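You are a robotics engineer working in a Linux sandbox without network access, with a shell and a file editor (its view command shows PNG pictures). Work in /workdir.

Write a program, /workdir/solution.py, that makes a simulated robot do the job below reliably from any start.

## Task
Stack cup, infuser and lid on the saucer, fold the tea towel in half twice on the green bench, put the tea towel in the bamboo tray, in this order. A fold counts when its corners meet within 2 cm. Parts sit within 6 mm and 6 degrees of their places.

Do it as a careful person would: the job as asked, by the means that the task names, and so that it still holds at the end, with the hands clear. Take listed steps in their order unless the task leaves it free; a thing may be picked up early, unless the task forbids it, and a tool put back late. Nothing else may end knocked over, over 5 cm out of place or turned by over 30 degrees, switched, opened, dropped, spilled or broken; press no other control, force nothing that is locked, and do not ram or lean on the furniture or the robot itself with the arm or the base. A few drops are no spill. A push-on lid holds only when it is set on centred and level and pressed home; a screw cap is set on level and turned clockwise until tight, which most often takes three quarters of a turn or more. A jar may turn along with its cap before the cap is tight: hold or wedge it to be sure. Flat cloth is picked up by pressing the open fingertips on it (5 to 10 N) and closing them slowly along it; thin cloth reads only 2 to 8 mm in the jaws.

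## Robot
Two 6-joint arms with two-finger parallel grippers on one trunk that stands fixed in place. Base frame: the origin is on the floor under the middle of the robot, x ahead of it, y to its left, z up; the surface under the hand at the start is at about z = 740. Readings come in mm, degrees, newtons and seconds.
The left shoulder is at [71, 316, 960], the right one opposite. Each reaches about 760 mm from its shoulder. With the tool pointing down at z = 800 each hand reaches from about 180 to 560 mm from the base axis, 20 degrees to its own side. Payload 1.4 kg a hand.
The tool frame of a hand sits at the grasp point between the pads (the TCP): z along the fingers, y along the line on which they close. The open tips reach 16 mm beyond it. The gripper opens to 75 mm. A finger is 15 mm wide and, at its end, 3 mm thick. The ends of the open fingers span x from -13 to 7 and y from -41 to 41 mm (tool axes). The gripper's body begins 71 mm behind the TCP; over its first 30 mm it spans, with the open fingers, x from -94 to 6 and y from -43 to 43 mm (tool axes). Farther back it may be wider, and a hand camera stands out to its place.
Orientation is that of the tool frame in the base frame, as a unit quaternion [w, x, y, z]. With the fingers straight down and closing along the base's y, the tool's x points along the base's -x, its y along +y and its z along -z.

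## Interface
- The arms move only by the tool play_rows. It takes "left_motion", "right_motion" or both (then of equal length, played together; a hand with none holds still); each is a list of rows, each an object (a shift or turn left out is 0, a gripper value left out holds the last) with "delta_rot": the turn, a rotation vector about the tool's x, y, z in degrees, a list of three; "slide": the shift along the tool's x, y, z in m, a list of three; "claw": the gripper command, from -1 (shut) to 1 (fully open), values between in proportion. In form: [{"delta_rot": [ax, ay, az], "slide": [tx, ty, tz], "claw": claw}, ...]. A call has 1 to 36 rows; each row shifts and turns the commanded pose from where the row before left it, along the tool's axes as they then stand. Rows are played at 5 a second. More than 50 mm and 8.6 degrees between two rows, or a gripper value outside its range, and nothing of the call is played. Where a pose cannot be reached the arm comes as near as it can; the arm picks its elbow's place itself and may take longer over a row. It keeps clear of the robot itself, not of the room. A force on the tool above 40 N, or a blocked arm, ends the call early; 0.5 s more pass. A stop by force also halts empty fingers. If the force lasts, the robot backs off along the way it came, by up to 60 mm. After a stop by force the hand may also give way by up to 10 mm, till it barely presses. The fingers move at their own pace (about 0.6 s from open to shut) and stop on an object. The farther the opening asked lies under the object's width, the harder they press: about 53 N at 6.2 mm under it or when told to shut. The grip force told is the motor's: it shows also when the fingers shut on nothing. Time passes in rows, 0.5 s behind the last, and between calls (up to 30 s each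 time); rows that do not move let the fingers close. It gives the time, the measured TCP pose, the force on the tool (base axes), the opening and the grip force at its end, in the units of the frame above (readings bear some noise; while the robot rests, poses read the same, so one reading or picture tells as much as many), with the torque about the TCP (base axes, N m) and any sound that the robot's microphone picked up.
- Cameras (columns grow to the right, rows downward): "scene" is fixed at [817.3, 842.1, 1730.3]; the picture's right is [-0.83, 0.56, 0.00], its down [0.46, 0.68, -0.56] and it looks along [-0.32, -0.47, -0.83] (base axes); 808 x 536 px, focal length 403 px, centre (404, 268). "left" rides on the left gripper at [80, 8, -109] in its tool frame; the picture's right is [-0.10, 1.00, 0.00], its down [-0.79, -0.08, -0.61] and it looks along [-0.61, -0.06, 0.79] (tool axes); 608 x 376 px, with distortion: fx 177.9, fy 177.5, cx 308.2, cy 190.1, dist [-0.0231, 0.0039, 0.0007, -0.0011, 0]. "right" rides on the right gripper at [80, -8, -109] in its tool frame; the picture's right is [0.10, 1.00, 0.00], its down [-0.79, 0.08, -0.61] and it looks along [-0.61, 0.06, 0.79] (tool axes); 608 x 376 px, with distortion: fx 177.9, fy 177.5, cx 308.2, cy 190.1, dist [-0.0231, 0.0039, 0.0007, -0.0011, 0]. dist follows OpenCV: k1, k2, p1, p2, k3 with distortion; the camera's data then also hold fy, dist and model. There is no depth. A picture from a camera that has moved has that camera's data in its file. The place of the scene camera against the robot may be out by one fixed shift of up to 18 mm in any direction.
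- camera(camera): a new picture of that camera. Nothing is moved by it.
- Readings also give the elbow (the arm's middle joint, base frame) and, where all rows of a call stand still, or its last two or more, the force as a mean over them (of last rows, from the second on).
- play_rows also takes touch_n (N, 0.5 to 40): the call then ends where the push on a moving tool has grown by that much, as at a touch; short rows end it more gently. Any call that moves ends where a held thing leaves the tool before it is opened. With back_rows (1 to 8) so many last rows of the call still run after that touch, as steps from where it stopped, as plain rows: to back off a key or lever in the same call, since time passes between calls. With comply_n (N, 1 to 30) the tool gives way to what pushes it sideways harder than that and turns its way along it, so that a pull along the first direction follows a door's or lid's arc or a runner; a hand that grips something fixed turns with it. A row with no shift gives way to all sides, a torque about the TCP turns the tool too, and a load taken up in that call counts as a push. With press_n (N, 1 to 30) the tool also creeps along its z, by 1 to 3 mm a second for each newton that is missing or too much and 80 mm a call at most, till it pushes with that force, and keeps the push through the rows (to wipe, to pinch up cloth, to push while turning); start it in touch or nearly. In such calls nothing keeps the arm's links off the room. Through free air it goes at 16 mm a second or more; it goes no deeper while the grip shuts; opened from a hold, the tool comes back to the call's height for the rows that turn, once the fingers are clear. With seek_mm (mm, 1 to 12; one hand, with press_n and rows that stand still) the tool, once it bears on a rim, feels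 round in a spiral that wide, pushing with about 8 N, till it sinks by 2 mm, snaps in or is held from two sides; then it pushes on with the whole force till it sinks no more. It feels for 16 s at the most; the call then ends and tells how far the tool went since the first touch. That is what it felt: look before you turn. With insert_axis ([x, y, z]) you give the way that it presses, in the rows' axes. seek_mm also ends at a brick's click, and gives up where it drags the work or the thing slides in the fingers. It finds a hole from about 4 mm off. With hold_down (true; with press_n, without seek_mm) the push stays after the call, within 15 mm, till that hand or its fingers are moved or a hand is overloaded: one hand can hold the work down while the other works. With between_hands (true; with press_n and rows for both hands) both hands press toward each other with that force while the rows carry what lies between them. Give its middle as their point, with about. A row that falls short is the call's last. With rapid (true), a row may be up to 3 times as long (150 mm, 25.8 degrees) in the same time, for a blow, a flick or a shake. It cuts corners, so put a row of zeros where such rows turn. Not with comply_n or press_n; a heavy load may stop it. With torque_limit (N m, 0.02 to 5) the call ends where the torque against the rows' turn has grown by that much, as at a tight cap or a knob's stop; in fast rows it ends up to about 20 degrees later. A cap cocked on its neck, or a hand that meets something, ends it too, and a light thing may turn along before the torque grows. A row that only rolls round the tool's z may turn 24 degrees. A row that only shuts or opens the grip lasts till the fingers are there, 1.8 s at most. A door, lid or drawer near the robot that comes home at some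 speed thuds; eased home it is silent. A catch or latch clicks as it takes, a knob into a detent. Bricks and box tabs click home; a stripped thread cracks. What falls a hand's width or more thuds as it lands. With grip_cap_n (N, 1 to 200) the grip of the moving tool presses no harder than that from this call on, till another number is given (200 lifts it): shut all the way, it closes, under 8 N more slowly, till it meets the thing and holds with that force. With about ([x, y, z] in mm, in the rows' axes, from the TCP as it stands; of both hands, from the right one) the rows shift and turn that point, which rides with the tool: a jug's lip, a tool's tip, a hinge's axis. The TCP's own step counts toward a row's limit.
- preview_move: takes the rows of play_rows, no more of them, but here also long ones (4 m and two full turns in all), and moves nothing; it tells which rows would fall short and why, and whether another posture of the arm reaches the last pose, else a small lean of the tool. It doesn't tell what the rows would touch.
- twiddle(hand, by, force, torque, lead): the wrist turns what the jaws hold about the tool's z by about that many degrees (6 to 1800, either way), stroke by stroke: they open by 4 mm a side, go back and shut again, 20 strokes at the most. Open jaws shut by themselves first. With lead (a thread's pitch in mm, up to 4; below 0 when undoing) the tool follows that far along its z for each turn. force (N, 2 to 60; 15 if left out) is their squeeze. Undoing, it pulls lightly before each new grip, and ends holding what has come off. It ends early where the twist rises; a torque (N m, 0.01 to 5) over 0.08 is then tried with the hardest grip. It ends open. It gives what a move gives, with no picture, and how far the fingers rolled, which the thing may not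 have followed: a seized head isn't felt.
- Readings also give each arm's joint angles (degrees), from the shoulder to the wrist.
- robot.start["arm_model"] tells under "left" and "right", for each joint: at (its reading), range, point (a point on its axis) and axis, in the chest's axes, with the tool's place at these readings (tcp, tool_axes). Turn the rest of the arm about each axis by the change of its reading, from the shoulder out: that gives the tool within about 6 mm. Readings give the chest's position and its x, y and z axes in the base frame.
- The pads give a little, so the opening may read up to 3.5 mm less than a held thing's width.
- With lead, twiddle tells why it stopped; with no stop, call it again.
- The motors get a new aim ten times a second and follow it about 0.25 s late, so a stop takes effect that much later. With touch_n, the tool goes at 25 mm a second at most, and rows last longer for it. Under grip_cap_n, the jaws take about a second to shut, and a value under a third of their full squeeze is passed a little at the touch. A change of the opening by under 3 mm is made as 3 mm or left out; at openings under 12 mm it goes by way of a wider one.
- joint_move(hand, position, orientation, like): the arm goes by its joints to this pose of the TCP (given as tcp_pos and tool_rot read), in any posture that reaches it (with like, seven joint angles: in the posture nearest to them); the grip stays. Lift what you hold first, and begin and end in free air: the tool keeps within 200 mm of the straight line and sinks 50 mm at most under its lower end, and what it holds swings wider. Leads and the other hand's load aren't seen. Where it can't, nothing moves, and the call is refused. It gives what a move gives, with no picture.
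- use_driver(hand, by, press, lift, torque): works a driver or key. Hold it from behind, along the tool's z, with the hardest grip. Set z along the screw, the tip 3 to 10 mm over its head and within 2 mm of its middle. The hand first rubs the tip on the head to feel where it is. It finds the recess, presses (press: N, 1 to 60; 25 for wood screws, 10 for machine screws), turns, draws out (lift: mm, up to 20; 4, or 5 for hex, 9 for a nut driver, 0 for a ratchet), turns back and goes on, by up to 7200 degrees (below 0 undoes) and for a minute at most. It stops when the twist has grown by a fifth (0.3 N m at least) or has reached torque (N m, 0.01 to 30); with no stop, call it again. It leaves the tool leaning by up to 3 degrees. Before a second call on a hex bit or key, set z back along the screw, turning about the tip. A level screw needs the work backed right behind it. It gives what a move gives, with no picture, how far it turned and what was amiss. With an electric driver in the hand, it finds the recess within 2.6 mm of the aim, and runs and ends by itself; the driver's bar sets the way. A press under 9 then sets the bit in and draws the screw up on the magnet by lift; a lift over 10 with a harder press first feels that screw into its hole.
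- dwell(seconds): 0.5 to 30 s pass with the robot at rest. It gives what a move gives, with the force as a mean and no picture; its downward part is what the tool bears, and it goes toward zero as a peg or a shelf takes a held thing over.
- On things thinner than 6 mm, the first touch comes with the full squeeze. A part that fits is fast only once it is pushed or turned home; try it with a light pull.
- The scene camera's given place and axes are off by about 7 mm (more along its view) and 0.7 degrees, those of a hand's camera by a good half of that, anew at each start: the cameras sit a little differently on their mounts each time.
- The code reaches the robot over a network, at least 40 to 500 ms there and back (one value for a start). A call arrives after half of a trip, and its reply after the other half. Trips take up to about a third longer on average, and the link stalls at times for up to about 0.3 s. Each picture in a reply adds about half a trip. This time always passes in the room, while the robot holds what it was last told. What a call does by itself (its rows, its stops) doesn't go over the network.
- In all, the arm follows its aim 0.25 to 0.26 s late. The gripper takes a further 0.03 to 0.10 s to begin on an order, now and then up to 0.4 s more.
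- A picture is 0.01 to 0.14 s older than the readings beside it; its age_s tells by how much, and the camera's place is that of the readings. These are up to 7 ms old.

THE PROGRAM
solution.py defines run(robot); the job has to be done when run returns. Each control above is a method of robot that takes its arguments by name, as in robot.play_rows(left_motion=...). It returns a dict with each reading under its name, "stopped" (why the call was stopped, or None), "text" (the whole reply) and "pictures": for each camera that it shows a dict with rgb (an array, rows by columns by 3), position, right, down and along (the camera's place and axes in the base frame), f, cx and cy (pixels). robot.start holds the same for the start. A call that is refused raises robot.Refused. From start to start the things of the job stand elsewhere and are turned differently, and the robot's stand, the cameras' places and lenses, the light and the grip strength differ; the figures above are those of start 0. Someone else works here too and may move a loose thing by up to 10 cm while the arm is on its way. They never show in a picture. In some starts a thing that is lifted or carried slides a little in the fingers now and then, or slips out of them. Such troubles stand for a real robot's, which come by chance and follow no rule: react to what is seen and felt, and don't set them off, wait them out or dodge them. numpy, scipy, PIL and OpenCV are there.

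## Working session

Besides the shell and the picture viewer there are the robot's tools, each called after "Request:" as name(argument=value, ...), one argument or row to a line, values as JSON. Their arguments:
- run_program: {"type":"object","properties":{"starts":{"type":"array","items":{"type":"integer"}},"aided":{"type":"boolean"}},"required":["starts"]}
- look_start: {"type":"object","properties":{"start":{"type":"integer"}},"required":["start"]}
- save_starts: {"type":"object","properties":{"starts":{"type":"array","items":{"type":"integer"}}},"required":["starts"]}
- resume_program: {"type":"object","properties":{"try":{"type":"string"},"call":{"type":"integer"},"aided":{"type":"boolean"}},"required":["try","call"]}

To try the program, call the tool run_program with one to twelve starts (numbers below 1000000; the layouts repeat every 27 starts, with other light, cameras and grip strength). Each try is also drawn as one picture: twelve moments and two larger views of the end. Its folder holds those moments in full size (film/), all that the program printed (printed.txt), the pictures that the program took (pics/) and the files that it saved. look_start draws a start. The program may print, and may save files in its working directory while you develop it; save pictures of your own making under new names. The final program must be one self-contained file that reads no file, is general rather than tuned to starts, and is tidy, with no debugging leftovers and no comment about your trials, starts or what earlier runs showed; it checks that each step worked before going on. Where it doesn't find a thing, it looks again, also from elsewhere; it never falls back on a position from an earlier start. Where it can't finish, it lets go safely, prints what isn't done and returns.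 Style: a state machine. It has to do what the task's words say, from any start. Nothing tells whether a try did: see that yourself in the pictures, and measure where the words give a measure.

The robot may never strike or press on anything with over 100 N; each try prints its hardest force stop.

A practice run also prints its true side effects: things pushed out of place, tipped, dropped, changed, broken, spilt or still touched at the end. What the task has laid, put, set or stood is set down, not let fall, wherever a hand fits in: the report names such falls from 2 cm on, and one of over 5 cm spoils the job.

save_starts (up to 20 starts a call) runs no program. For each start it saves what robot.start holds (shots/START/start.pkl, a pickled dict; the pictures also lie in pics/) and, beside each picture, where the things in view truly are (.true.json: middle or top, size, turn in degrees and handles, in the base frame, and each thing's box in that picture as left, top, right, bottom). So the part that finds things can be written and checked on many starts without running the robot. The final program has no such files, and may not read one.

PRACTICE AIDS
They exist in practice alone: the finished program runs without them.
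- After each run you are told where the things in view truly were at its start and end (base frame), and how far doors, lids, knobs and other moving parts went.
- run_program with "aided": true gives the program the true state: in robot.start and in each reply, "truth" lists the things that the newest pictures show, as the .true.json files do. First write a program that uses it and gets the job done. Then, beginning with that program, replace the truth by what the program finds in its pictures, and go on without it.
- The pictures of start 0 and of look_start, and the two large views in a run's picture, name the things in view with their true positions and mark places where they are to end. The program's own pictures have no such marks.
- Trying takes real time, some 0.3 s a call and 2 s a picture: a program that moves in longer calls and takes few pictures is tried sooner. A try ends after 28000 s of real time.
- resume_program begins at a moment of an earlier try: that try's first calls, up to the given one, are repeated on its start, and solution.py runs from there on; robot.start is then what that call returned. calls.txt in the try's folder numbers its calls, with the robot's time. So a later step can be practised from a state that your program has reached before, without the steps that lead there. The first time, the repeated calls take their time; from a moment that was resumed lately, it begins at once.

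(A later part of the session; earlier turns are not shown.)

```bash
cd /workdir; cat src/h_job.py; cat src/e_body.py
```

```text
# ---------------------------------------------------------------------------- the job

TRIES = 3
LOOKOUTS = ((300, 980, 0, 0), (400, 950, 15, 28), (350, 1000, -20, 15), (330, 930, 35, 20))


class Job:
    """The state machine: each state does one step, checks it and returns the next state."""

    def __init__(self, robot):
        self.body = Body(robot)
        self.stacker = Stacker(self.body)
        self.folder = Folder(self.body, self.stacker)
        self.counts = Counter()
        self.undone = ["stack the tea set", "fold the towel twice", "put the towel in the tray"]

    def once_more(self, what, limit=TRIES):
        """Count a repetition of something, and tell whether it is still within its limit."""
        key = what, self.stacker.stacked, self.folder.folds
        self.counts[key] += 1
        return self.counts[key] < limit

    def run(self, state):
        while state:
            note("state", state.__name__)
            try:
                state = state()
            except (Trouble, self.body.robot.Refused) as trouble:
                print(f"{state.__name__}: {trouble}")
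                state = self.recover()
        for step in self.undone:
            print("not done:", step)

    def recover(self):
        """Let go of what is held. Returns the state that looks anew, or None to give up."""
        try:
            if self.stacker.held is not None:
                self.stacker.put_back()
            if self.folder.grasps is not None:
                self.folder.put_down()
        except (Trouble, self.body.robot.Refused) as trouble:
            print("could not let go:", trouble)
            return None
        if not self.once_more("trouble"):
            return None
        return self.find_parts if self.stacker.stacked < len(STACK) else self.find_towel

    def look_out(self, x, z, yaw, tilt):
        self.body.travel({hand: Pose(np.array([x, 300 * SIDE[hand], z]), pointing_down(yaw * SIDE[hand], tilt))
                          for hand in HANDS}, self.folder.blocks(), FULL_OPENING)
        return [self.body.look(hand) for hand in HANDS]

    def find_parts(self):
        first = self.counts["trouble", self.stacker.stacked, 0]
        pictures = [self.body.look("scene")]
        for k in (first, first + 1):
            pictures += self.look_out(*LOOKOUTS[k % len(LOOKOUTS)])[:1]
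        self.stacker.find_all(pictures)
        return self.take_part

    def take_part(self):
        self.stacker.take()
        return self.seat_part

    def seat_part(self):
        self.stacker.seat()
        return self.check_part

    def check_part(self):
        if not self.stacker.sits_well():
            if not self.once_more("seat", 2):
                raise Trouble(f"the {self.stacker.base.name} does not sit well")
            self.stacker.stacked -= 1
        if self.stacker.stacked < len(STACK):
            return self.take_part
        self.undone.remove("stack the tea set")
        return self.find_towel

    def find_towel(self):
        folder = self.folder
        folder.survey(30.0 * self.counts["trouble", len(STACK), folder.folds])
        note("!FOUND", folder.folds, folder.towel)
        if folder.folds:
            return self.check_fold
        if folder.shift_needed().any() and self.once_more("slide"):
            return self.slide_towel
        return self.first_fold

    def slide_towel(self):
        self.folder.slide(self.folder.shift_needed())
        return self.find_towel

    def first_fold(self):
        self.folder.pinch_first()
        self.folder.lay_first()
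        return self.find_towel

    def check_fold(self):
        if not self.folder.lies_folded():
            print("the towel's corners may not meet")
        if self.folder.folds == 1:
            return self.second_fold
        if "fold the towel twice" in self.undone:
            self.undone.remove("fold the towel twice")
        return self.move_towel

    def second_fold(self):
        self.folder.pinch_second()
        self.folder.lay_second()
        return self.find_towel

    def move_towel(self):
        self.folder.bite()
        self.folder.put_in_tray()
        return self.check_tray

    def check_tray(self):
        self.folder.survey()
        if self.folder.lies_in_tray():
            self.undone.remove("put the towel in the tray")
        return None


def run(robot):
    job = Job(robot)
    job.run(job.find_parts)


# ---------------------------------------------------------------------------- moving and looking

ROW_TIME = 0.2
ROWS_PER_CALL = 36
JOINT_SPEED = 55.0


class Trouble(Exception):
    """A step did not go as planned."""


class Block(namedtuple("Block", "middle half rounding top")):
    """Something to keep clear of: a box with rounded sides that reaches up to a height."""

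    def gaps(self, some):
        aside = norm(np.maximum(abs(some[:, :2] - self.middle[:2]) - self.half, 0)) - self.rounding
        above = some[:, 2] - self.top
        outside = np.hypot(np.maximum(aside, 0), np.maximum(above, 0))
        return outside + np.minimum(np.maximum(aside, above), 0) - some[:, 3]


BENCH_BLOCK = Block(np.zeros(2), 5000.0, 0.0, BENCH_Z)
TRUNK_BLOCKS = [Block(BEAM.mean(0), np.ptp(BEAM, axis=0)[:2] / 2, 0.0, BEAM[:, 2].max()),
                *(Block(SHOULDER[hand], 0.0, 52.0, 1000.0) for hand in HANDS)]


def room_for(hand, pose, opening, blocks, fingers=True):
    """How far the hand and its wrist keep from the trunk and from these blocks."""
    some = balls(hand, pose, opening)[0 if fingers else 2 * len(FINGER_BALLS):TOOL_BALLS + 3]
    return min(block.gaps(some).min() for block in blocks + TRUNK_BLOCKS)


def room_between(left, right):
    """How far the arms keep from each other with their tools at these poses."""
    some, others = balls("left", left, 0.0)[:, None], balls("right", right, 0.0)
    return (norm(some[..., :3] - others[:, :3]) - some[..., 3] - others[:, 3]).min()


def swing(hand, start, goal, arch, count):
    """Poses on the way from start to goal by the joints, with the arm raised midway by arch."""
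    q0, q1 = inverse(hand, start)[0], inverse(hand, goal)[0]
    path = []
    for t in np.linspace(0, 1, count + 1)[1:-1]:
        lift = arch * np.sin(np.pi * t) ** 0.7 * np.array([0, -1, 0, 0.5, 0, 0])
        q = np.clip(q0 + (q1 - q0) * t + lift, JOINT_LOW + 3, JOINT_HIGH - 3)
        path.append(forward(hand, q)[0])
    return path + [goal]


def claw(opening):
    return float(np.clip(2 * opening / FULL_OPENING - 1, -1, 1))


def row(start, end, opening=None):
    """The row that leads from one pose to the next."""
    step = start.inverse() @ end
    grip = {} if opening is None else {"claw": claw(opening)}
    return {"slide": (step.p / 1000).tolist(), "delta_rot": turn_of(step.R).tolist(), **grip}


def camera_pose(data):
    u, _, v = np.linalg.svd(np.c_[data["right"], data["down"], data["along"]])
    return Pose(np.array(data["position"], float), u @ v)


class Body:
    """Both arms and all cameras, spoken to in the corrected frame."""

    def __init__(self, robot):
        self.robot, self.state = robot, robot.start
        self.chroma = {}
        pictures = robot.start["pictures"]
        scene = Picture(pictures["scene"], camera_pose(pictures["scene"]))
        scene.hide_beam()
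        self.calibration = Calibration(find_bench(scene))
        for name in ("scene",) + HANDS:
            self.develop(name, pictures[name])

    def read(self, hand):
        w, x, y, z = self.state[hand + "_tool_rot"]
        return Pose(np.array(self.state[hand + "_tcp_pos"], float),
                    Rotation.from_quat([x, y, z, w]).as_matrix())

    def pose(self, hand):
        return self.calibration.true_pose(hand, self.read(hand))

    def opening(self, hand):
        return self.state[hand + "_width"]

    def reaches(self, hand, pose, spare=8.0):
        return in_reach(hand, pose, spare - 25) and in_reach(
            hand, self.calibration.read_pose(hand, pose), spare)

    def look(self, name):
        return self.develop(name, self.robot.camera(camera=name)["pictures"][name])

    def develop(self, name, data):
        """Make a Picture of a camera's data, and learn from it where that camera is."""
        calibration, read = self.calibration, camera_pose(data)
        if name != "scene":
            read = Pose(self.read(name).p, read.R @ CAMERA_MOUNT[name].R.T)
        pose = calibration.camera(name, read)(calibration.x[calibration.PART[name]])
        picture = Picture(data, pose, self.chroma.get(name))
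        self.chroma[name] = picture.bench_chroma
        if name != "scene":
            if self.opening(name) > FULL_OPENING - 2 and not calibration.knows_mount(name):
                calibration.fit_fingers(name, picture, self.opening(name))
            picture.hide_hand(calibration.mount(name), self.opening(name))
        picture.hide_beam()
        for hand in HANDS:
            if hand != name:
                picture.hide_balls(balls(hand, self.pose(hand), self.opening(hand)))
        calibration.fit_bench(name, read, picture)
        return picture

    def play(self, rows, **options):
        """Play rows of equal length for one hand or both. Returns why they stopped early."""
        for first in range(0, len(next(iter(rows.values()))), ROWS_PER_CALL):
            motions = {hand + "_motion": some[first:first + ROWS_PER_CALL]
                       for hand, some in rows.items()}
            self.state = self.robot.play_rows(**motions, **options)
            if self.state["stopped"]:
                return self.state["stopped"]
            if "out of reach" in self.state["text"]:
                return "out of reach"
        return None

    def reads(self, paths):
        """The paths as the arms would read them, each from where its hand stands."""
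        return {hand: [self.read(hand)] + [self.calibration.read_pose(hand, pose) for pose in path]
                for hand, path in paths.items()}

    def can(self, paths):
        """Whether the robot would get through these waypoints without meeting itself."""
        motions = {hand + "_motion": [row(a, b) for a, b in zip(poses, poses[1:])]
                   for hand, poses in self.reads(paths).items()}
        return "fall short" not in self.robot.preview_move(**motions)["text"]

    def move(self, paths, speed=200.0, spin=38.0, opening=None, **options):
        """Lead the hands through their waypoints, in step with each other."""
        reads = self.reads(paths)
        twists = {hand: np.array([a.twist_to(b) for a, b in zip(poses, poses[1:])])
                  for hand, poses in reads.items()}
        seconds = 1e-3
        for hand, poses in reads.items():
            joints = np.diff([inverse(hand, pose)[0] for pose in poses], axis=0)
            seconds = np.maximum(seconds, np.max([norm(twists[hand][:, :3]) / speed,
                                                  norm(twists[hand][:, 3:]) / spin,
                                                  abs(joints).max(1) / JOINT_SPEED], axis=0))
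        clock = np.r_[0, np.cumsum(seconds)]
        ticks = np.linspace(0, clock[-1], 1 + int(np.ceil(clock[-1] / ROW_TIME)))
        progress = np.interp(ticks, clock, np.arange(len(clock)))
        legs = np.minimum(progress.astype(int), len(seconds) - 1)
        rows = {}
        for hand, poses in reads.items():
            steps = [poses[k].nudged((t - k) * twists[hand][k]) for t, k in zip(progress, legs)]
            rows[hand] = [row(a, b, opening) for a, b in zip(steps, steps[1:])]
        return self.play(rows, **options)

    def lead(self, paths, **options):
        """Move, and take an early stop for trouble."""
        stopped = self.move(paths, **options)
        if stopped:
            raise Trouble(f"the arm stopped ({stopped})")

    def settle(self, goals, tolerance=1.0, tries=3):
        """Work off what sag and friction have left between the hands and their goals."""
        for _ in range(tries):
            off = {hand: [goal] for hand, goal in goals.items()
                   if norm(self.pose(hand).p - goal.p) > tolerance}
            if not off or self.move(off, speed=60.0):
                return

    def way_for(self, goals, blocks):
        """Swings to these goals, in an arch that is as high as it has to be; None if there is none."""
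        for arch in (0, 6, 12, 20, 30, 42):
            paths = {hand: swing(hand, self.pose(hand), goal, arch, 12)
                     for hand, goal in goals.items()}
            rooms = [[room_for(hand, pose, self.opening(hand), blocks + [BENCH_BLOCK])
                      for pose in [self.pose(hand)] + path] for hand, path in paths.items()]
            clear = all(min(room) >= min(25, room[0] - 2, room[-1] - 2) for room in rooms)
            if clear and self.can(paths):
                return paths
        return None

    def travel(self, goals, blocks, opening=None):
        """Swing empty hands to their goals: together if they can, else one after the other."""
        for hands in [list(goals)] + [[hand] for hand in goals if len(goals) > 1]:
            paths = self.way_for({hand: goals[hand] for hand in hands}, blocks)
            if paths:
                self.lead(paths, opening=opening)
                rest = {hand: goal for hand, goal in goals.items() if hand not in hands}
                return rest and self.travel(rest, blocks, opening)
        raise Trouble("no free way for the arm")

    def grip(self, hands, opening, pace=12.0, **options):
        """Open or shut the fingers by so many mm a row."""
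        for _ in range(5):
            count = max(2, int(max(abs(self.opening(hand) - opening) for hand in hands) / pace))
            rows = {hand: [{"claw": claw(width), "delta_rot": [0, 0, 0.02 * (-1) ** k]} for k, width
                           in enumerate(np.linspace(self.opening(hand), opening, count + 1)[1:])]
                    + [{}] * 2 for hand in hands}
            if not self.play(rows, **options):
                return
```

```bash
cd /workdir; cat src/f_stack.py; cat src/d_outlines.py
```

```text
# ---------------------------------------------------------------------------- stacking

Grip = namedtuple("Grip", "radius depth opening release widths")
GRIPS = {CUP: Grip(34.0, 22.0, 30.0, 17.0, (0.8, 11.0)),
         INFUSER: Grip(0.0, 9.0, 67.0, 11.0, (51.0, 66.0)),
         LID: Grip(0.0, 14.5, 45.0, 19.0, (10.0, 20.0))}
FINGERTIP = np.array([[7.0, 0, TIP], [-8.0, 0, TIP]])
HOVER = 60.0
BORNE_OUT = 0.5
SWINGS = (0, 15, -15, 30, -30, 50, -50, 70, -70, 90, -90)


def grip_pose(part, yaw, tilt, side):
    """The tool's pose on a part that stands at the origin: on its middle, or on its rim."""
    grip, R = GRIPS[part], pointing_down(yaw, tilt)
    lowest = (FINGERTIP @ R.T)[:, 2].min()
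    middle = R @ [-1.5 - 0.15 * grip.depth, 0, TIP - 0.5 * grip.depth]
    return Pose(np.r_[side * grip.radius * R[:2, 1] - middle[:2],
                      part.height - grip.depth - lowest], R)


class Stacker:
    """Finds the parts of the tea set and sets them on each other with the left hand."""

    hand = "left"

    def __init__(self, body):
        self.body = body
        self.where = {}
        self.handle = 0.0
        self.stacked = 1
        self.held = self.taken_at = None

    @property
    def part(self):
        return STACK[self.stacked]

    @property
    def base(self):
        return STACK[self.stacked - 1]

    def blocks(self, *but):
        """The parts as things to keep clear of."""
        blocks = [Block(pose.p, 0.0, part.radius, pose.p[2] + part.height)
                  for part, pose in self.where.items() if part not in but]
        if CUP in self.where and CUP not in but:
            cup = self.where[CUP].p
            blocks.append(Block(cup + 50 * towards(self.handle), 0.0, 17.0, cup[2] + 62))
        return blocks

    def find_all(self, pictures):
        """Find the stack so far and the loose parts."""
        plan = Plan(self.body.calibration.bench.p, BENCH_HALF - 15, 5.0)
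        places = plan.xy.reshape(-1, 2)
        for part in (SAUCER, CUP, LID, INFUSER):
            if part in STACK[1:self.stacked]:
                pose = upright(at(self.where[SAUCER].p, part.seat))
            else:
                pose, likeness = part.search(pictures, places)
                if likeness < 0.35:
                    raise Trouble(f"the {part.name} is not to be seen")
                pose = part.fit(pictures, pose, 8, 1, 0.1)[0]
                places = places[norm(places - pose.p[:2]) > part.radius + 20]
            self.where[part] = pose
            part.hide(pictures, pose)
            if part is CUP and self.stacked == 1:
                self.handle = find_handle(pictures, pose)

    def measure(self, part, picture, sideways, upward, tilt=1.0):
        """Fit a standing part near where it was, past the others. Returns the pose found."""
        was, eye = self.where[part], picture.pose.p
        for other, pose in self.where.items():
            aside = norm(pose.p[:2] - was.p[:2]) > 25
            if norm(pose.p - eye) < norm(was.p - eye) if aside else other.seat > part.seat:
                other.hide([picture], pose)
        pose, share = part.fit([picture], was, sideways, upward, tilt)
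        note("measure", part.name, share, pose.p - was.p, slant(pose))
        if share < BORNE_OUT:
            raise Trouble(f"the {part.name} is not where it was")
        self.where[part] = upright(pose.p)
        return pose

    def strain(self, tool, rise, opening):
        """How awkward it is to take a pose and to rise from it; infinite where it can't be done."""
        poses = [tool, tool.shifted(rise * UP)]
        if not all(in_reach(self.hand, pose, 3.0) for pose in poses):
            return np.inf
        others = self.blocks(self.part, *STACK[:self.stacked])
        room = min(room_for(self.hand, tool, opening, others) + 4, room_for(
            self.hand, tool, opening, self.blocks(self.part) + [BENCH_BLOCK], fingers=False))
        if room < 5:
            return np.inf
        stretch = max(inverse(self.hand, pose)[1] for pose in poses)
        q = inverse(self.hand, tool)[0]
        return 2 * max(0, 30 - room) + max(0, stretch + 35) + 0.1 * (abs(q[4] - 90) + abs(q[5]))

    def ways_to_seat(self, held):
        """Poses of the part in its seat, turned so that the hand gets there; the best first."""
        seat = self.where[self.base].p + (self.part.seat - self.base.seat) * UP
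        yaw = bearing(self.hand, seat) - heading(held.inverse().R[:, 1]) + 90
        poses = [Pose(seat, rot_z(yaw + more)) for more in SWINGS]
        ways = [(self.strain(pose @ held.inverse(), self.part.entry + 30, GRIPS[self.part].opening),
                 pose) for pose in poses]
        return sorted(ways, key=lambda way: way[0])

    def choose_grip(self):
        """The tool's pose on the part with which both taking it and seating it come easiest."""
        part, foot = self.part, self.where[self.part]
        choices = []
        for tilt in range(0, 67, 3):
            for side in (1, -1) if part is CUP else (0,):
                seating = self.ways_to_seat(grip_pose(part, 0, tilt, side).inverse())[0][0]
                for more in SWINGS if np.isfinite(seating) else ():
                    yaw = bearing(self.hand, foot.p) + more
                    if part is not CUP or abs(wrap(yaw + 90 * side - self.handle)) > 65:
                        grip = grip_pose(part, yaw, tilt, side)
                        taking = self.strain(foot @ grip, HOVER, GRIPS[part].opening)
                        choices.append((taking + seating + 0.6 * tilt, grip, (tilt, more, side)))
        choices.sort(key=lambda choice: choice[0])
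        for strain, grip, what in choices[:12]:
            tool = foot @ grip
            if np.isfinite(strain) and self.body.can({self.hand: swing(
                    self.hand, self.body.pose(self.hand), tool.shifted(HOVER * UP), 20, 8) + [tool]}):
                note("grip", part.name, what, strain)
                return grip
        raise Trouble(f"the {part.name} is out of reach")

    def take(self):
        """Grip the next part and lift it a little."""
        body, hand, part = self.body, self.hand, self.part
        grip, tool = GRIPS[part], self.choose_grip()

        def over(height):
            return (self.where[part] @ tool).shifted(height * UP)

        body.travel({hand: over(HOVER)}, self.blocks(), grip.opening)
        self.measure(part, body.look(hand), 18, 5)
        body.lead({hand: [over(grip.depth + 10)]}, speed=80)
        self.measure(part, body.look(hand), 6, 3)
        body.settle({hand: over(grip.depth + 5)})
        body.lead({hand: [over(2)]}, speed=40)
        self.measure(part, body.look(hand), 4, 3)
        body.settle({hand: over(0)}, 1.0, 3)
        note("at grip", body.pose(hand).p - over(0).p)
        body.grip([hand], 0, 6.0)
        self.taken_at = self.where[part]
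        self.held = body.pose(hand).inverse() @ self.taken_at
        note("closed", body.opening(hand), body.pose(hand).p - over(0).p)
        self.check_grip()
        stacked = norm(self.taken_at.p[:2] - self.where[self.base].p[:2]) < 25
        body.lead({hand: [body.pose(hand).shifted((25 + stacked * part.entry) * UP)]}, speed=60)
        self.see_held()

    def check_grip(self):
        low, high = GRIPS[self.part].widths
        if not low < self.body.opening(self.hand) < high:
            raise Trouble(f"the {self.part.name} is not in the grip")

    def see_held(self):
        """Measure how the part sits in the hand, in which it may have slid or swung."""
        self.check_grip()
        picture = self.body.look(self.hand)
        tool, pad = self.body.pose(self.hand), upright([0, 0, TIP - 6])
        fits = []
        for angle in (0, 4, -4, 8, -8, 14, -14):
            swung = tool @ Pose(pad.p, rot_y(angle)) @ pad.inverse() @ self.held
            pose, share = self.part.fit([picture], swung, 5, 8, 4)
            fits.append((share - 0.004 * abs(angle), pose))
        share, pose = max(fits, key=lambda fit: fit[0])
        note("held", self.part.name, share, (tool @ self.held).twist_to(pose), slant(pose))
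        if share < 0.8 * BORNE_OUT:
            raise Trouble(f"the {self.part.name} has shifted in the grip")
        self.held, self.where[self.part] = tool.inverse() @ pose, pose
        return picture

    def carrying(self, goal, height):
        """The part's poses on its way to a goal: level at this height, then up beside the goal."""
        start = self.body.pose(self.hand) @ self.held
        way = goal.p[:2] - start.p[:2]
        share = np.clip(1 - (self.part.radius + SAUCER.radius) / (norm(way) + 1e-6), 0, 1)
        beside, top = start.p[:2] + share * way, max(height, goal.p[2] - BENCH_Z)
        low = [at(start.p, height), at(beside, height)] if share else []
        corners = np.array([start.p, *low, at(beside, top), at(goal.p, top), goal.p])
        along = np.r_[0, np.cumsum(norm(np.diff(corners, axis=0)) + 1e-3)]
        marks = np.unique(np.r_[along, np.linspace(0, along[-1], 14)])[1:]
        spin = start.twist_to(goal)[3:]
        return [Pose(np.array([np.interp(mark, along, column) for column in corners.T]),
                     turn(spin * mark / along[-1]) @ start.R) for mark in marks]

    def carry(self, goals):
        """Bring the part to the first of these poses it can reach, no higher than it has to."""
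        hand, part, others = self.hand, self.part, self.blocks(self.part)
        skirt = rings((65 if part is CUP else part.radius, 0), (0, 0), step=6)
        for goal in goals:
            for height in (25, 45, 75, 95, 115):
                feet = self.carrying(goal, height)
                path = [foot @ self.held.inverse() for foot in feet]
                load = np.vstack([np.c_[foot.apply(skirt), np.zeros(len(skirt))] for foot in feet])
                if (all(block.gaps(load).min() > 7 for block in others)
                        and all(in_reach(hand, pose, 0.0) for pose in path)
                        and min(room_for(hand, pose, self.body.opening(hand), others)
                                for pose in path) > 5 and self.body.can({hand: path})):
                    note("carry", height)
                    self.body.lead({hand: path}, speed=130, spin=30)
                    return goal
        raise Trouble(f"no free way for the {part.name}")

    def seat(self):
        """Carry the held part to the stack, line it up, lower it and let go."""
        body, hand, part, base = self.body, self.hand, self.part, self.base
        ways = [pose.shifted((part.entry + 22) * UP)
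                for strain, pose in self.ways_to_seat(self.held)[:5] if np.isfinite(strain)]
        turned = self.carry(ways).R

        def over(height):
            foot = self.where[base].p + (part.seat - base.seat + height) * UP
            return Pose(foot, turned) @ self.held.inverse()

        self.measure(base, self.see_held(), 12, 4)
        for _ in range(4):
            body.lead({hand: [over(part.entry + 5)]}, speed=50)
            body.settle({hand: over(part.entry + 5)}, 1.0, 2)
            self.measure(base, self.see_held(), 4, 2)
            off = over(part.entry + 5).p - body.pose(hand).p
            note("off", off)
            if norm(off[:2]) < 1.2:
                break
        for height in (*np.linspace(part.entry, 1, 2 + int(part.entry / 20)), -2.5):
            body.move({hand: [over(height)]}, speed=30)
            note("down", body.pose(hand).p - over(0).p, body.state[hand + "_wrist_force"])
        self.see_held()
        note("before release", self.where[part].p - self.where[base].p)
        self.let_go()
        self.stacked += 1

    def let_go(self):
        """Open the fingers and draw them up and clear."""
        body, hand, part = self.body, self.hand, self.part
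        foot = body.pose(hand) @ self.held
        self.where[part], self.held = upright(foot.p), None
        if part is CUP:
            self.handle += heading(foot.R[:, 0])
        body.grip([hand], body.opening(hand) + GRIPS[part].release, 5.0)
        body.move({hand: [body.pose(hand).shifted(50 * UP)]}, speed=60)

    def put_back(self):
        """Set the held part down where it was taken, or else where it is, and let go."""
        body, hand = self.body, self.hand
        if (body.pose(hand) @ self.held).p[2] > self.taken_at.p[2] + 10:
            try:
                self.carry([self.taken_at.shifted(22 * UP)])
            except Trouble as trouble:
                print(trouble)
            drop = (body.pose(hand) @ self.held).p[2] - BENCH_Z + 3
            body.move({hand: [body.pose(hand).shifted(-drop * UP)]}, speed=25, touch_n=8)
        self.let_go()

    def sits_well(self):
        """Whether the topmost part sits level, centred and fully down."""
        part, picture = self.base, self.body.look(self.hand)
        pose = self.measure(part, picture, 8, 6, 6)
        off = pose.p - self.measure(SAUCER, picture, 8, 4).p - part.seat * UP
        note("SEATED", part.name, off, slant(pose))
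        return norm(off[:2]) < 4.5 and off[2] < 3.5 and slant(pose) < 4.5

    def follow_stack(self, pictures):
        """Find the saucer anew, and with it what stands on it."""
        for part in STACK[self.stacked:]:
            part.hide(pictures, self.where[part])
        places = Plan(self.where[SAUCER].p, (130, 130), 4.0).xy.reshape(-1, 2)
        pose, likeness = SAUCER.search(pictures, places)
        if likeness < 0.3:
            raise Trouble("the saucer is not to be seen")
        pose = SAUCER.fit(pictures, pose, 8, 1, 0.1)[0]
        for part in STACK[:self.stacked]:
            self.where[part] = upright(at(pose.p, part.seat))


# ---------------------------------------------------------------------------- the towel and the tray

CHECK_PERIOD = 39.5
TRAY_HEIGHT, TRAY_FLOOR = 30.0, 5.0


class Outline:
    """A flat thing with four corners: near right, far right, far left, near left."""

    def __init__(self, corners):
        self.corners = corners
        self.middle = corners.mean(0)
        self.depths = norm(corners[[1, 2]] - corners[[0, 3]])
        self.widths = norm(corners[[3, 2]] - corners[[0, 1]])
        self.ahead = unit(np.cross(corners[2] + corners[3] - corners[0] - corners[1], UP)
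                          + corners[1] + corners[2] - corners[0] - corners[3])
        self.yaw = heading(self.ahead)

    @classmethod
    def find(cls, pictures, bench, colour, thickness, mark=None):
        """The largest patch of a colour on the bench, if need be near pixels of a second one."""
        plan = Plan(bench.p, BENCH_HALF - 4, 4.0)
        patch = plan.mean(pictures, colour, thickness / 2) > 0.5
        if mark:
            marks = cv2.blur(plan.mean(pictures, mark, thickness / 2), (13, 13))
            patch &= marks > 0.12
        patch = cv2.morphologyEx(patch.astype(np.uint8), cv2.MORPH_CLOSE, np.ones((3, 3)))
        patch = cv2.morphologyEx(patch, cv2.MORPH_OPEN, np.ones((7, 7)))
        _, labels, stats, _ = cv2.connectedComponentsWithStats(patch)
        areas = stats[1:, cv2.CC_STAT_AREA] * plan.cell ** 2
        if not (areas > 8000).any():
            return None
        box = cv2.boxPoints(cv2.minAreaRect(
            plan.xy[labels == 1 + np.argmax(areas)].astype(np.float32)))
        order = np.argsort([wrap(heading(corner - box.mean(0))) for corner in box])
        corners = np.array([at(corner, 0) for corner in box[order]])
        turns = [cls(np.roll(corners, k, axis=0)) for k in range(4)]
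        return min(turns, key=lambda turned: abs(turned.yaw)).fit(pictures, colour, thickness, 12)

    def fit(self, pictures, colour, thickness, spread):
        """The outline, with corners that may be off by about so much, refined on its edges."""
        steps = np.linspace(0.08, 0.92, 22)[:, None, None]
        shares = ((1 - steps) * np.eye(4) + steps * np.roll(np.eye(4), 1, axis=1)).reshape(-1, 4)
        sides = np.tile(np.roll(self.corners, -1, axis=0) - self.corners, (len(steps), 1))

        def moved(shifts):
            return self.corners + np.c_[shifts.reshape(4, 2), np.zeros(4)]

        def rim(picture, shifts):
            points = shares @ moved(shifts)
            averted = np.cross(sides, picture.pose.p - points)[:, 2] > 0
            return points + thickness * averted[:, None] * UP

        def residuals(shifts):
            return np.concatenate([
                ((picture.project(rim(picture, shifts)[rows]) - pixels) * normal).sum(1)
                for picture, (rows, pixels, normal) in zip(pictures, found)])

        shifts = np.zeros(8)
        for reach, scale in ((8, 3.0), (5, 1.5), (3, 1.0)):
            found = [picture.edges(rim(picture, shifts), rim(picture, shifts) + unit(sides), reach,
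                                   getattr(picture, colour)) for picture in pictures]
            if sum(len(edges[0]) for edges in found) < 15:
                break
            shifts = robust_fit(residuals, shifts, 0, np.eye(8) / spread ** 2, scale)[0]
        return Outline(moved(shifts))

    def point(self, ahead, left):
        """The point so far ahead of and to the left of the middle, by shares of the half sides."""
        weights = np.prod(1 + rectangle([ahead, left])[:, :2], axis=1) / 4
        return weights @ self.corners

    def side(self, ahead, left):
        """A point of the right or left side, and the way inward from it."""
        return self.point(ahead, left), unit(self.point(ahead, -left) - self.point(ahead, left))


def cross_section(picture, origin, inward):
    """Look across the towel's side near a point of it.

    Returns how far inward of that point the side lies, and how far inward of the side the
    check of the top layer is at its lightest, which is None where too little is in view."""
    depths = np.arange(-35.0, 100.0)
    grid = origin + np.arange(-40, 40, 2)[:, None, None] * np.cross(inward, UP) + depths[:, None] * inward
    pixels = picture.project(grid + 2 * UP)
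    rgb, clear = sample(picture.rgb, pixels), sample(picture.clear, pixels) > 0.99
    inside = rgb[clear & (depths > 20)]
    if len(inside) < 300 or clear[:, abs(depths) < 25].sum(0).min() < 6:
        raise Trouble("the towel's side is not in view")
    neither_white_nor_blue = np.linalg.svd(inside, full_matrices=False)[2][2]
    bench = (clear * (rgb @ neither_white_nor_blue)).sum(0) / (clear.sum(0) + 1e-6)
    bench /= np.median(bench[10:20])
    border = 18 + np.argmax(bench[18:] < 0.5)
    edge = depths[border - 8] - 0.5 + bench[border - 8:border + 8].sum()
    weights = np.clip(np.minimum(depths - edge - 12, edge + 66 - depths), 0, 8)
    rows = clear[:, weights > 0].all(1)
    if rows.sum() < 8:
        return edge, None
    angles = 2 * np.pi * (depths - edge) / CHECK_PERIOD
    waves = np.c_[np.cos(angles), np.sin(angles), np.ones(len(depths)), depths] * weights[:, None]
    wave = np.linalg.lstsq(waves, weights * rgb[rows, :, 0].mean(0), rcond=None)[0]
    return edge, heading(wave) / 360 * CHECK_PERIOD
```

```bash
cd /workdir; cat src/b_pictures.py; cat dev/full.py dev/cloth.py dev/x9.py dev/build.py; cat /tmp/n.sh
```

```text
# ---------------------------------------------------------------------------- pictures

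BEAM = np.array([[x, y, z] for x in (-100, 165) for y in (-440, 440) for z in (810, 872)], float)
FINGER_OUTER = np.array([[5.5, 21.7, -41.1], [5.5, 8.3, -9.1], [5.5, 3.0, 16.0], [5.5, 0.8, 16.0]])
FINGER_INNER = np.array([[-12.5, 0.0, 8.9], [-36.5, 0.0, -31.1]])
FINGER_HULL = np.array([[6, 0, 16], [6, 4, 16], [-9, 0, 16], [6, 0, -64], [6, 30, -60],
                        [-58, 0, -64], [-58, 30, -64]], float)
HAND_IN_PICTURE = np.array([[225, 376], [190, 325], [180, 275], [240, 254], [380, 254],
                            [440, 275], [430, 325], [395, 376]], np.int32)
FAINT = 0.7
ANY_EDGE = 0.3
CIRCLE = np.array([towards(angle) for angle in range(0, 360, 5)])


def lattice(limits, step):
    """The points of a regular grid that reaches so far to all sides of the origin."""
    axes = [np.arange(-(limit // step), limit // step + 1) * step for limit in limits]
    return np.stack(np.meshgrid(*axes), -1).reshape(-1, len(axes))


def ramp(values, low, high):
    return np.clip((values - low) / (high - low), 0, 1)


def sample(image, pixels, outside=0.0):
    """Bilinear values of a float image at an array of pixel positions."""
    flat = pixels.reshape(-1, pixels.shape[-2], 2).astype(np.float32)
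    values = cv2.remap(image, flat, None, cv2.INTER_LINEAR, borderValue=(outside,) * 3)
    return values.reshape(pixels.shape[:-1] + image.shape[2:])


def greenest(chroma):
    """The greenest of the colours that fill a good part of a picture."""
    counts, cool, dull = np.histogram2d(*chroma.T, bins=80, range=[(-0.6, 1.0)] * 2)
    counts = cv2.boxFilter(counts, -1, (5, 5), normalize=False)
    peaks = (counts == cv2.dilate(counts, np.ones((7, 7)))) & (counts > 0.04 * len(chroma))
    rows, columns = np.nonzero(peaks | (counts == counts.max()))
    best = np.argmax(cool[rows] + dull[columns])
    return np.array([cool[rows[best]], dull[columns[best]]]) + 0.01


class Picture:
    """A picture with its lens, its camera's pose and maps of the colours that matter."""

    def __init__(self, data, pose, bench_chroma=None):
        self.pose = pose
        self.focal = np.array([data["f"], data.get("fy", data["f"])])
        self.centre = np.array([data["cx"], data["cy"]]) - 0.5
        self.dist = np.array(data.get("dist", np.zeros(5)), float)
        self.rgb = np.asarray(data["rgb"], np.float32)
        self.clear = np.ones(self.rgb.shape[:2], np.float32)
        self.smooth = cv2.GaussianBlur(self.rgb, (0, 0), 0.7)
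        self.grain = 1.0 + np.median(norm(self.smooth[2::3, ::3] - self.smooth[:-2:3, ::3]))
        level = np.log(self.smooth + 4)
        chroma = level[..., 1:2] - level[..., ::2]
        some, light = chroma[::3, ::3].reshape(-1, 2), level[::3, ::3].mean(-1).ravel()
        self.bench_chroma = greenest(some) if bench_chroma is None else bench_chroma
        self.bench_light = np.median(light)
        for radius in (0.09, 0.06):
            near = norm(some - self.bench_chroma) < radius
            if near.sum() > 300:
                self.bench_chroma = np.median(some[near], axis=0)
                self.bench_light = np.median(light[near])
        cool, dull = np.moveaxis(chroma - self.bench_chroma.astype(np.float32), -1, 0)
        self.dark = np.float32(self.bench_light) - level.mean(-1)
        self.green = ramp(np.hypot(cool, dull), 0.17, 0.09)
        self.foreign = 1 - self.green
        self.teal = ramp(cool, -0.06, 0.06) * ramp(dull, -0.07, -0.14) * ramp(dull, -0.40, -0.32)
        self.grey = ramp(np.hypot(cool + 0.2, dull + 0.2), 0.19, 0.11)
        self.warm = ramp(cool, -0.06, -0.14)
        self.blue = ramp(dull, -0.29, -0.37)
        self.wood = ramp(cool, -0.15, -0.25) * ramp(dull, 0.0, 0.1)
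        self.cloth = self.foreign * (1 - self.wood) * np.maximum(self.blue, ramp(dull, -0.02, -0.08))

    def project(self, points, pose=None):
        """Pixels of points; those out of the lens's field come far outside the picture."""
        pose = self.pose if pose is None else pose
        local = (np.asarray(points, float) - pose.p) @ pose.R
        depth = np.maximum(local[..., 2], 1e-3)
        x, y = local[..., 0] / depth, local[..., 1] / depth
        r2 = np.minimum(x * x + y * y, 9.0)
        k1, k2, p1, p2, k3 = self.dist
        gain = 1 + r2 * (k1 + r2 * (k2 + r2 * k3))
        x, y = np.clip(x, -9, 9), np.clip(y, -9, 9)
        bent = np.stack([x * gain + 2 * p1 * x * y + p2 * (r2 + 2 * x * x),
                         y * gain + 2 * p2 * x * y + p1 * (r2 + 2 * y * y)], -1)
        return bent * self.focal + self.centre

    def rays(self, pixels):
        """Unit directions of pixels, in the camera's axes."""
        bent = (np.asarray(pixels, float) - self.centre) / self.focal
        flat = cv2.undistortPoints(bent[:, None], np.eye(3), self.dist)[:, 0]
        return unit(np.c_[flat, np.ones(len(flat))])

    def bench_border(self):
        """Rays of the pixels at which the outline of all that is green ends in plain view."""
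        green = (cv2.GaussianBlur(self.green * self.clear, (0, 0), 1.0) > 0.5).astype(np.uint8)
        count, labels, stats, _ = cv2.connectedComponentsWithStats(green)
        large = stats[:, cv2.CC_STAT_AREA] > 0.04 * green.sum()
        large[0] = False
        contours = cv2.findContours(large[labels].astype(np.uint8), cv2.RETR_EXTERNAL,
                                    cv2.CHAIN_APPROX_NONE)[0]
        if not contours:
            return np.zeros((0, 3))
        pixels = np.vstack(contours)[::3, 0]
        rays = self.rays(pixels)
        flat = (rays[:, :2] / rays[:, 2:] * self.focal).astype(np.float32)
        hull = cv2.convexHull(flat)
        outermost = np.array([cv2.pointPolygonTest(hull, p, True) < 3 for p in flat.tolist()])
        inner = cv2.erode(self.clear, np.ones((7, 7)), borderValue=0)
        return rays[outermost & (inner[pixels[:, 1], pixels[:, 0]] > 0)]

    def sees(self, points):
        return sample(self.clear, self.project(points))

    def hide(self, points, margin=0, pose=None):
        """Leave out what lies behind the convex hull of these points."""
        hull = cv2.convexHull(np.round(self.project(points, pose)).astype(np.int32))
        cv2.fillConvexPoly(self.clear, hull, 0.0)
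        if margin:
            cv2.polylines(self.clear, [hull], True, 0.0, 2 * margin)

    def hide_balls(self, some):
        for *centre, radius in some:
            ray = centre - self.pose.p
            if ray @ self.pose.R[:, 2] > max(0.3 * norm(ray), radius):
                across = unit(np.cross(ray, self.pose.R[:, 1]))
                plane = np.array([across, np.cross(unit(ray), across)])
                self.hide(centre + (radius + 6) * CIRCLE[::6, :2] @ plane)

    def hide_beam(self):
        steps = np.linspace(0, 1, 12)[:, None, None]
        points = (BEAM[:, None, None] * steps + BEAM * (1 - steps)).reshape(-1, 3)
        local = self.pose.inverse().apply(points)
        ahead = points[local[:, 2] > 0.35 * norm(local)]
        if len(ahead) > 2:
            self.hide(ahead, 5)

    def hide_hand(self, mount, opening):
        cv2.fillPoly(self.clear, [HAND_IN_PICTURE], 0.0)
        for side in (1, -1):
            self.hide((FINGER_HULL + [0, opening / 2, 0]) * [1, side, 1], 2, mount)

    def across(self, points, onward, pose=None):
        """The pixels of points on a line, and its normals there: to the right of its way."""
        pixels = self.project(points, pose)
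        return pixels, unit(self.project(onward, pose) - pixels)[:, ::-1] * [-1, 1]

    def edginess(self, pixels, normal, inside):
        """How much pixels lie on an edge across these normals, with one kind of pixel behind it."""
        change = sample(self.smooth, pixels + normal) - sample(self.smooth, pixels - normal)
        step = sample(inside, pixels - 1.5 * normal) - sample(inside, pixels + 1.5 * normal)
        return np.sqrt(norm(change)) * (ANY_EDGE + np.clip(step, 0, 1)) * sample(self.clear, pixels)

    def edges(self, points, onward, reach, inside, pose=None, outermost=False, strict=True):
        """Look across a predicted line for edges with one kind of pixel on their left; unless
        strict, others will do too. onward holds points a little farther along the line.

        Returns which points found their edge, the edges' pixels and the line's normals."""
        pixels, normal = self.across(points, onward, pose)
        along = normal[:, ::-1] * [1, -1]
        offsets = np.arange(-2 * reach - 10, 2 * reach + 11) / 2
        lines = pixels[:, None] + offsets[None, :, None] * normal[:, None]

        def band(image):
            return sum(sample(image, lines + k * along[:, None]) for k in (-1, 0, 1)) / 3

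        slope = norm(gaussian_filter1d(band(self.rgb), 1.4, axis=1, order=1))
        share = uniform_filter1d(band(inside), 3, axis=1)
        step = np.clip(np.roll(share, 4, axis=1) - np.roll(share, -4, axis=1), 0, 1)
        valid = (slope >= np.roll(slope, 1, axis=1)) & (slope > np.roll(slope, -1, axis=1))
        valid &= (abs(offsets) <= reach) & (slope > 1)
        valid &= uniform_filter1d(band(self.clear), 13 if strict else 7, axis=1) > 0.99
        valid &= (step > 0.4) | (not strict) & (slope > FAINT * self.grain)
        score = valid * np.sqrt(slope) * (ANY_EDGE + step)
        score *= np.exp(offsets / 6 if outermost else -0.5 * (offsets / reach) ** 2)
        rows = np.flatnonzero(valid.any(1))
        best = score[rows].argmax(1)
        a, b, c = (slope[rows, best + k] for k in (-1, 0, 1))
        found = offsets[best] + 0.25 * (a - c) / (a - 2 * b + c - 1e-9)
        return rows, pixels[rows] + found[:, None] * normal[rows], normal[rows]


def outline(corners, spacing, margin=0.0):
    """Points along a polygon, and for each a point a little farther along."""
    points, onward = [], []
    for a, b in zip(corners, np.roll(corners, -1, axis=0)):
        steps = np.arange(margin + spacing / 2, norm(b - a) - margin, spacing)[:, None]
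        points.append(a + steps * unit(b - a))
        onward.append(a + (steps + 1) * unit(b - a))
    return np.vstack(points), np.vstack(onward)


def rectangle(half, height=0.0):
    return np.array([[sx * half[0], sy * half[1], height]
                     for sx, sy in ((-1, -1), (1, -1), (1, 1), (-1, 1))], float)


def level_pose(x, y, yaw):
    return Pose(np.array([x, y, BENCH_Z]), rot_z(yaw))


class Plan:
    """A regular grid over the bench, on which pictures are laid as if seen from above."""

    def __init__(self, middle, half, cell):
        self.cell = cell
        self.xs = middle[0] + np.arange(-half[0], half[0] + cell, cell)
        self.ys = middle[1] + np.arange(-half[1], half[1] + cell, cell)
        self.xy = np.stack(np.meshgrid(self.xs, self.ys, indexing="ij"), -1)

    def pixels(self, picture, height):
        level = np.full(self.xy.shape[:2] + (1,), BENCH_Z + height)
        return picture.project(np.concatenate([self.xy, level], -1))

    def mean(self, pictures, colour, height):
        """How much of a colour the pictures that see a place show there."""
        hits, seen = 0.0, 1e-3
        for picture in pictures:
            pixels = self.pixels(picture, height)
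            clear = sample(picture.clear, pixels)
            hits, seen = hits + clear * sample(getattr(picture, colour), pixels), seen + clear
        return hits / seen

    def best(self, score):
        index = np.unravel_index(np.argmax(score), score.shape)
        return self.xy[index].copy(), float(score[index])

    def box_sum(self, values, half):
        size = tuple(2 * int(round(h / self.cell)) + 1 for h in half[::-1])
        return cv2.boxFilter(values, -1, size, normalize=False, borderType=cv2.BORDER_CONSTANT)


# ---------------------------------------------------------------------------- calibration

class Calibration:
    """A Kalman filter over the errors of both arms, of the cameras, and the bench's place.

    For each arm: joint offsets (6), joint give per N m (4), base shift (3), base tilt (2),
    camera shift (3) and camera turn (3). Then the scene camera's twist and the bench."""

    PART = {"left": np.arange(21), "right": np.arange(21, 42), "scene": np.arange(42, 48)}
    BENCH = np.arange(48, 51)
    ARM_MEAN = np.r_[np.zeros(6), 0.05, 0.02, 0.35, 0.55, np.zeros(4), -0.6, np.zeros(6)]
    ARM_SPREAD = np.r_[0.7, 0.8, 0.8, 3, 2, 2, 0.03, 0.08, 0.15, 0.3, 12, 8, 5, 0.15, 0.2,
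                       3, 3, 3, 0.3, 0.3, 0.3]
    ARM_DRIFT = np.r_[[0.02] * 6, np.zeros(4), [0.15] * 3, np.zeros(8)]
    POSE_NOISE = np.r_[[0.6] * 3, [0.07] * 3, [0.5, 0.5, 0.01]]

    def __init__(self, bench):
        self.x = np.r_[self.ARM_MEAN, self.ARM_MEAN, np.zeros(6), bench, 0.0]
        spread = np.r_[self.ARM_SPREAD, self.ARM_SPREAD, [11] * 3, [0.5] * 3, 30, 30, 1.0]
        self.P = np.diag(spread ** 2)
        for shared, sigma in (([13, 34], 0.3), ([14, 35], 0.6)):
            self.P[np.ix_(shared, shared)] += sigma ** 2

    @property
    def bench(self):
        return level_pose(*self.x[self.BENCH])

    def error(self, hand, q, part=None, torques=None):
        """The rigid motion that takes the tool from where it is read to where it is."""
        part = self.x[self.PART[hand]] if part is None else part
        torques = gravity_torques(hand, q) if torques is None else torques
        bent = q + part[:6] + np.r_[0, part[6:10] * torques, 0]
        tilt = turn([part[13], part[14], 0])
        base = Pose(SHOULDER[hand] - tilt @ SHOULDER[hand] + part[10:13], tilt)
        return base @ forward(hand, bent)[0] @ forward(hand, q)[0].inverse()

    def true_pose(self, hand, read):
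        return self.error(hand, inverse(hand, read)[0]) @ read

    def read_pose(self, hand, true):
        read = true
        for _ in range(3):
            read = self.error(hand, inverse(hand, read)[0]).inverse() @ true
        return read

    def mount(self, hand, part=None):
        part = self.x[self.PART[hand]] if part is None else part
        return CAMERA_MOUNT[hand].nudged(part[15:21])

    def knows_mount(self, hand):
        index = self.PART[hand][15:18]
        return self.P[index, index].sum() < 0.5

    def camera(self, name, read):
        """The camera's true pose as a function of its share of the state."""
        if name == "scene":
            return read.nudged
        q = inverse(name, read)[0]
        torques = gravity_torques(name, q)
        return lambda part: self.error(name, q, part, torques) @ read @ self.mount(name, part)

    def absorb(self, index, H, spread, local, information):
        """Take in the optimum of a fit over local quantities H x with the given prior spread."""
        gain = self.P[:, index] @ H.T @ np.linalg.inv(spread)
        after = np.linalg.inv(np.linalg.inv(spread) + information)
        self.x = self.x + gain @ local
        self.P = self.P - gain @ (spread - after) @ gain.T

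    def fit_bench(self, name, read, picture):
        """Refine the state so that the bench's edges lie where the picture shows them."""
        share, camera = self.PART[name], self.camera(name, read)
        if name != "scene":
            self.P[share, share] += self.ARM_DRIFT ** 2
        pose, bench = camera(self.x[share]), self.x[self.BENCH]
        index = np.r_[share, self.BENCH]
        H = np.zeros((9, len(index)))
        H[:6, :-3] = jacobian(lambda part: pose.twist_to(camera(part)), self.x[share])[1]
        H[6:, -3:] = np.eye(3)
        spread = H @ self.P[np.ix_(index, index)] @ H.T + np.diag(self.POSE_NOISE ** 2)
        rim, onward = outline(rectangle(BENCH_HALF), 12.0, 10.0)
        local = np.zeros(9)
        if np.sqrt(np.trace(spread[3:6, 3:6])) > 0.5:
            rays = picture.bench_border()

            def beyond(y):
                view = pose.nudged(y)
                corners = view.inverse().apply(
                    level_pose(*(bench + y[6:])).apply(rectangle(BENCH_HALF)))
                planes = unit(np.cross(corners, np.roll(corners, -1, axis=0)))
                return (rays @ planes.T).max(1) * picture.focal[0]

            for scale in (20, 10, 5, 2, 1):
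                local = robust_fit(beyond, local, 0, np.linalg.inv(spread), scale)[0]
        for reach, scale in ((8, 1.2), (3, 0.6)):
            frame = level_pose(*(bench + local[6:]))
            rows, pixels, normal = picture.edges(frame.apply(rim), frame.apply(onward), reach,
                                                 picture.green, pose.nudged(local), reach > 4)
            if len(rows) < 20:
                picture.pose = pose
                return

            def residuals(y):
                points = level_pose(*(bench + y[6:])).apply(rim[rows])
                return ((picture.project(points, pose.nudged(y)) - pixels) * normal).sum(1)

            local, information = robust_fit(residuals, local, 0, np.linalg.inv(spread), scale, 6)
        if np.mean(abs(residuals(local)) < 1.2) > 0.6:
            self.absorb(index, H, spread, local, information)
        picture.pose = camera(self.x[share])

    def fit_fingers(self, hand, picture, opening):
        """Refine the camera's mount so that the empty fingers lie where the picture shows them."""
        points, onward = [], []
        for a, b in (*zip(FINGER_OUTER, FINGER_OUTER[1:]), FINGER_INNER):
            steps = a + np.linspace(0.15, 0.85, 8)[:, None] * (b - a) + [0, opening / 2, 0]
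            for side in (1, -1):
                points.append(steps * [1, side, 1])
                onward.append((steps + side * unit(b - a)) * [1, side, 1])
        points, onward = np.vstack(points), np.vstack(onward)
        index = self.PART[hand][15:21]
        spread = self.P[np.ix_(index, index)] + np.diag([0.4] * 3 + [0.02] * 3) ** 2
        prior, mount = np.linalg.inv(spread), self.mount(hand)
        finger = (picture.foreign * (1 - picture.blue) * (1 - picture.teal)
                  * ramp(picture.dark, -0.45, -0.2))
        shifts = lattice([10, 10, 10], 1.0)
        score = picture.edginess(picture.project(points - shifts[:, None], mount),
                                 picture.across(points, onward, mount)[1], finger).mean(1)
        score *= np.exp(-0.008 * (shifts @ prior[:3, :3] * shifts).sum(1))
        local = np.r_[shifts[np.argmax(score)], 0, 0, 0]
        for scale in (1.0, 0.5):
            rows, pixels, normal = picture.edges(points, onward, 2, finger, mount.nudged(local))
            if len(rows) < 0.6 * len(points):
                return

            def residuals(y):
                return ((picture.project(points[rows], mount.nudged(y)) - pixels) * normal).sum(1)

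            local, information = robust_fit(residuals, local, 0, prior, scale)
        self.absorb(index, np.eye(6), spread, local, information / 3)


def find_bench(picture):
    """The middle of the bench, roughly, from a picture that shows most of it."""
    plan = Plan((500, 0), (900, 1300), 8.0)
    pixels = plan.pixels(picture, 0)
    green = sample(picture.green, pixels)
    return plan.best(plan.box_sum(green - 0.25 * sample(picture.clear, pixels), BENCH_HALF))[0]
import sys;sys.path.insert(0,'/workdir/dev')
from core import *
import core,hooks,traceback
from rec import Rec
def run(robot):
    r=Rec(robot);hooks.CTX.update(rec=r,peek=['scene'] if robot.start.get('truth') else None);job=Job(r);r.body=job.body
    hooks.CTX['objects']=[job.body,job.stacker,job.folder]
    try: job.run(job.find_parts)
    except Exception: traceback.print_exc(file=sys.stdout)
    r.save()
import sys;sys.path.insert(0,'/workdir/dev')
from core import *
import core,hooks,traceback
from rec import Rec
def run(robot):
    r=Rec(robot);hooks.CTX.update(rec=r,peek=['scene']);job=Job(r);b=r.body=job.body;s=job.stacker
    hooks.CTX['objects']=[job.body,job.stacker,job.folder]
    try:
        from tutil import shot,true_foot,NAMES
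        import os;T=shot(int(os.getcwd().split('start')[-1])%27)[1]
        for n,k in NAMES.items(): s.where[getattr(core,k)]=upright(b.calibration.bench.apply(true_foot(T,n)-T['green bench']['top']))
        s.handle=T['infuser cup']['yaw'];s.stacked=4;job.undone.pop(0)
        job.look_out(*LOOKOUTS[1]);job.run(job.find_towel)
    except Exception: traceback.print_exc(file=sys.stdout)
    r.save()
from xr import *
def go(b,f,st,cams=None,**over):
    for k,v in over.items(): assert hasattr(core,k),k;setattr(core,k,v)
    if cams is not None: hooks.CTX['peek']=cams
    for s in st.split():
        getattr(f,s)()
        if s=='survey': hooks.note('!FOUND',f.folds,f.towel)
def run(robot): launch(robot,globals())
import glob,sys,re
src=''.join(open(f).read() for f in sorted(glob.glob('/workdir/src/[a-z]_*.py')))
open('/workdir/dev/core.py','w').write(src+'\nfrom hooks import note\n')
if len(sys.argv)>1:
    import ast
    lines=src.split('\n');drop=set()
    for n in ast.walk(ast.parse(src)):
        if isinstance(n,ast.Expr) and isinstance(n.value,ast.Call) and getattr(n.value.func,'id','')=='note': drop|=set(range(n.lineno-1,n.end_lineno))
    open('/workdir/solution.py','w').write('\n'.join(l for i,l in enumerate(lines) if i not in drop))
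cd /workdir; date; for d in $(ls -d runs/* | tail -${1:-1}); do echo $d; head -1 $d/printed.txt | cut -c1-250; grep -E "hang|station|ledge|easing|FOUND|corner|PINCHED|BITTEN|open|END" $d/notes.txt | cut -c1-190; done
```

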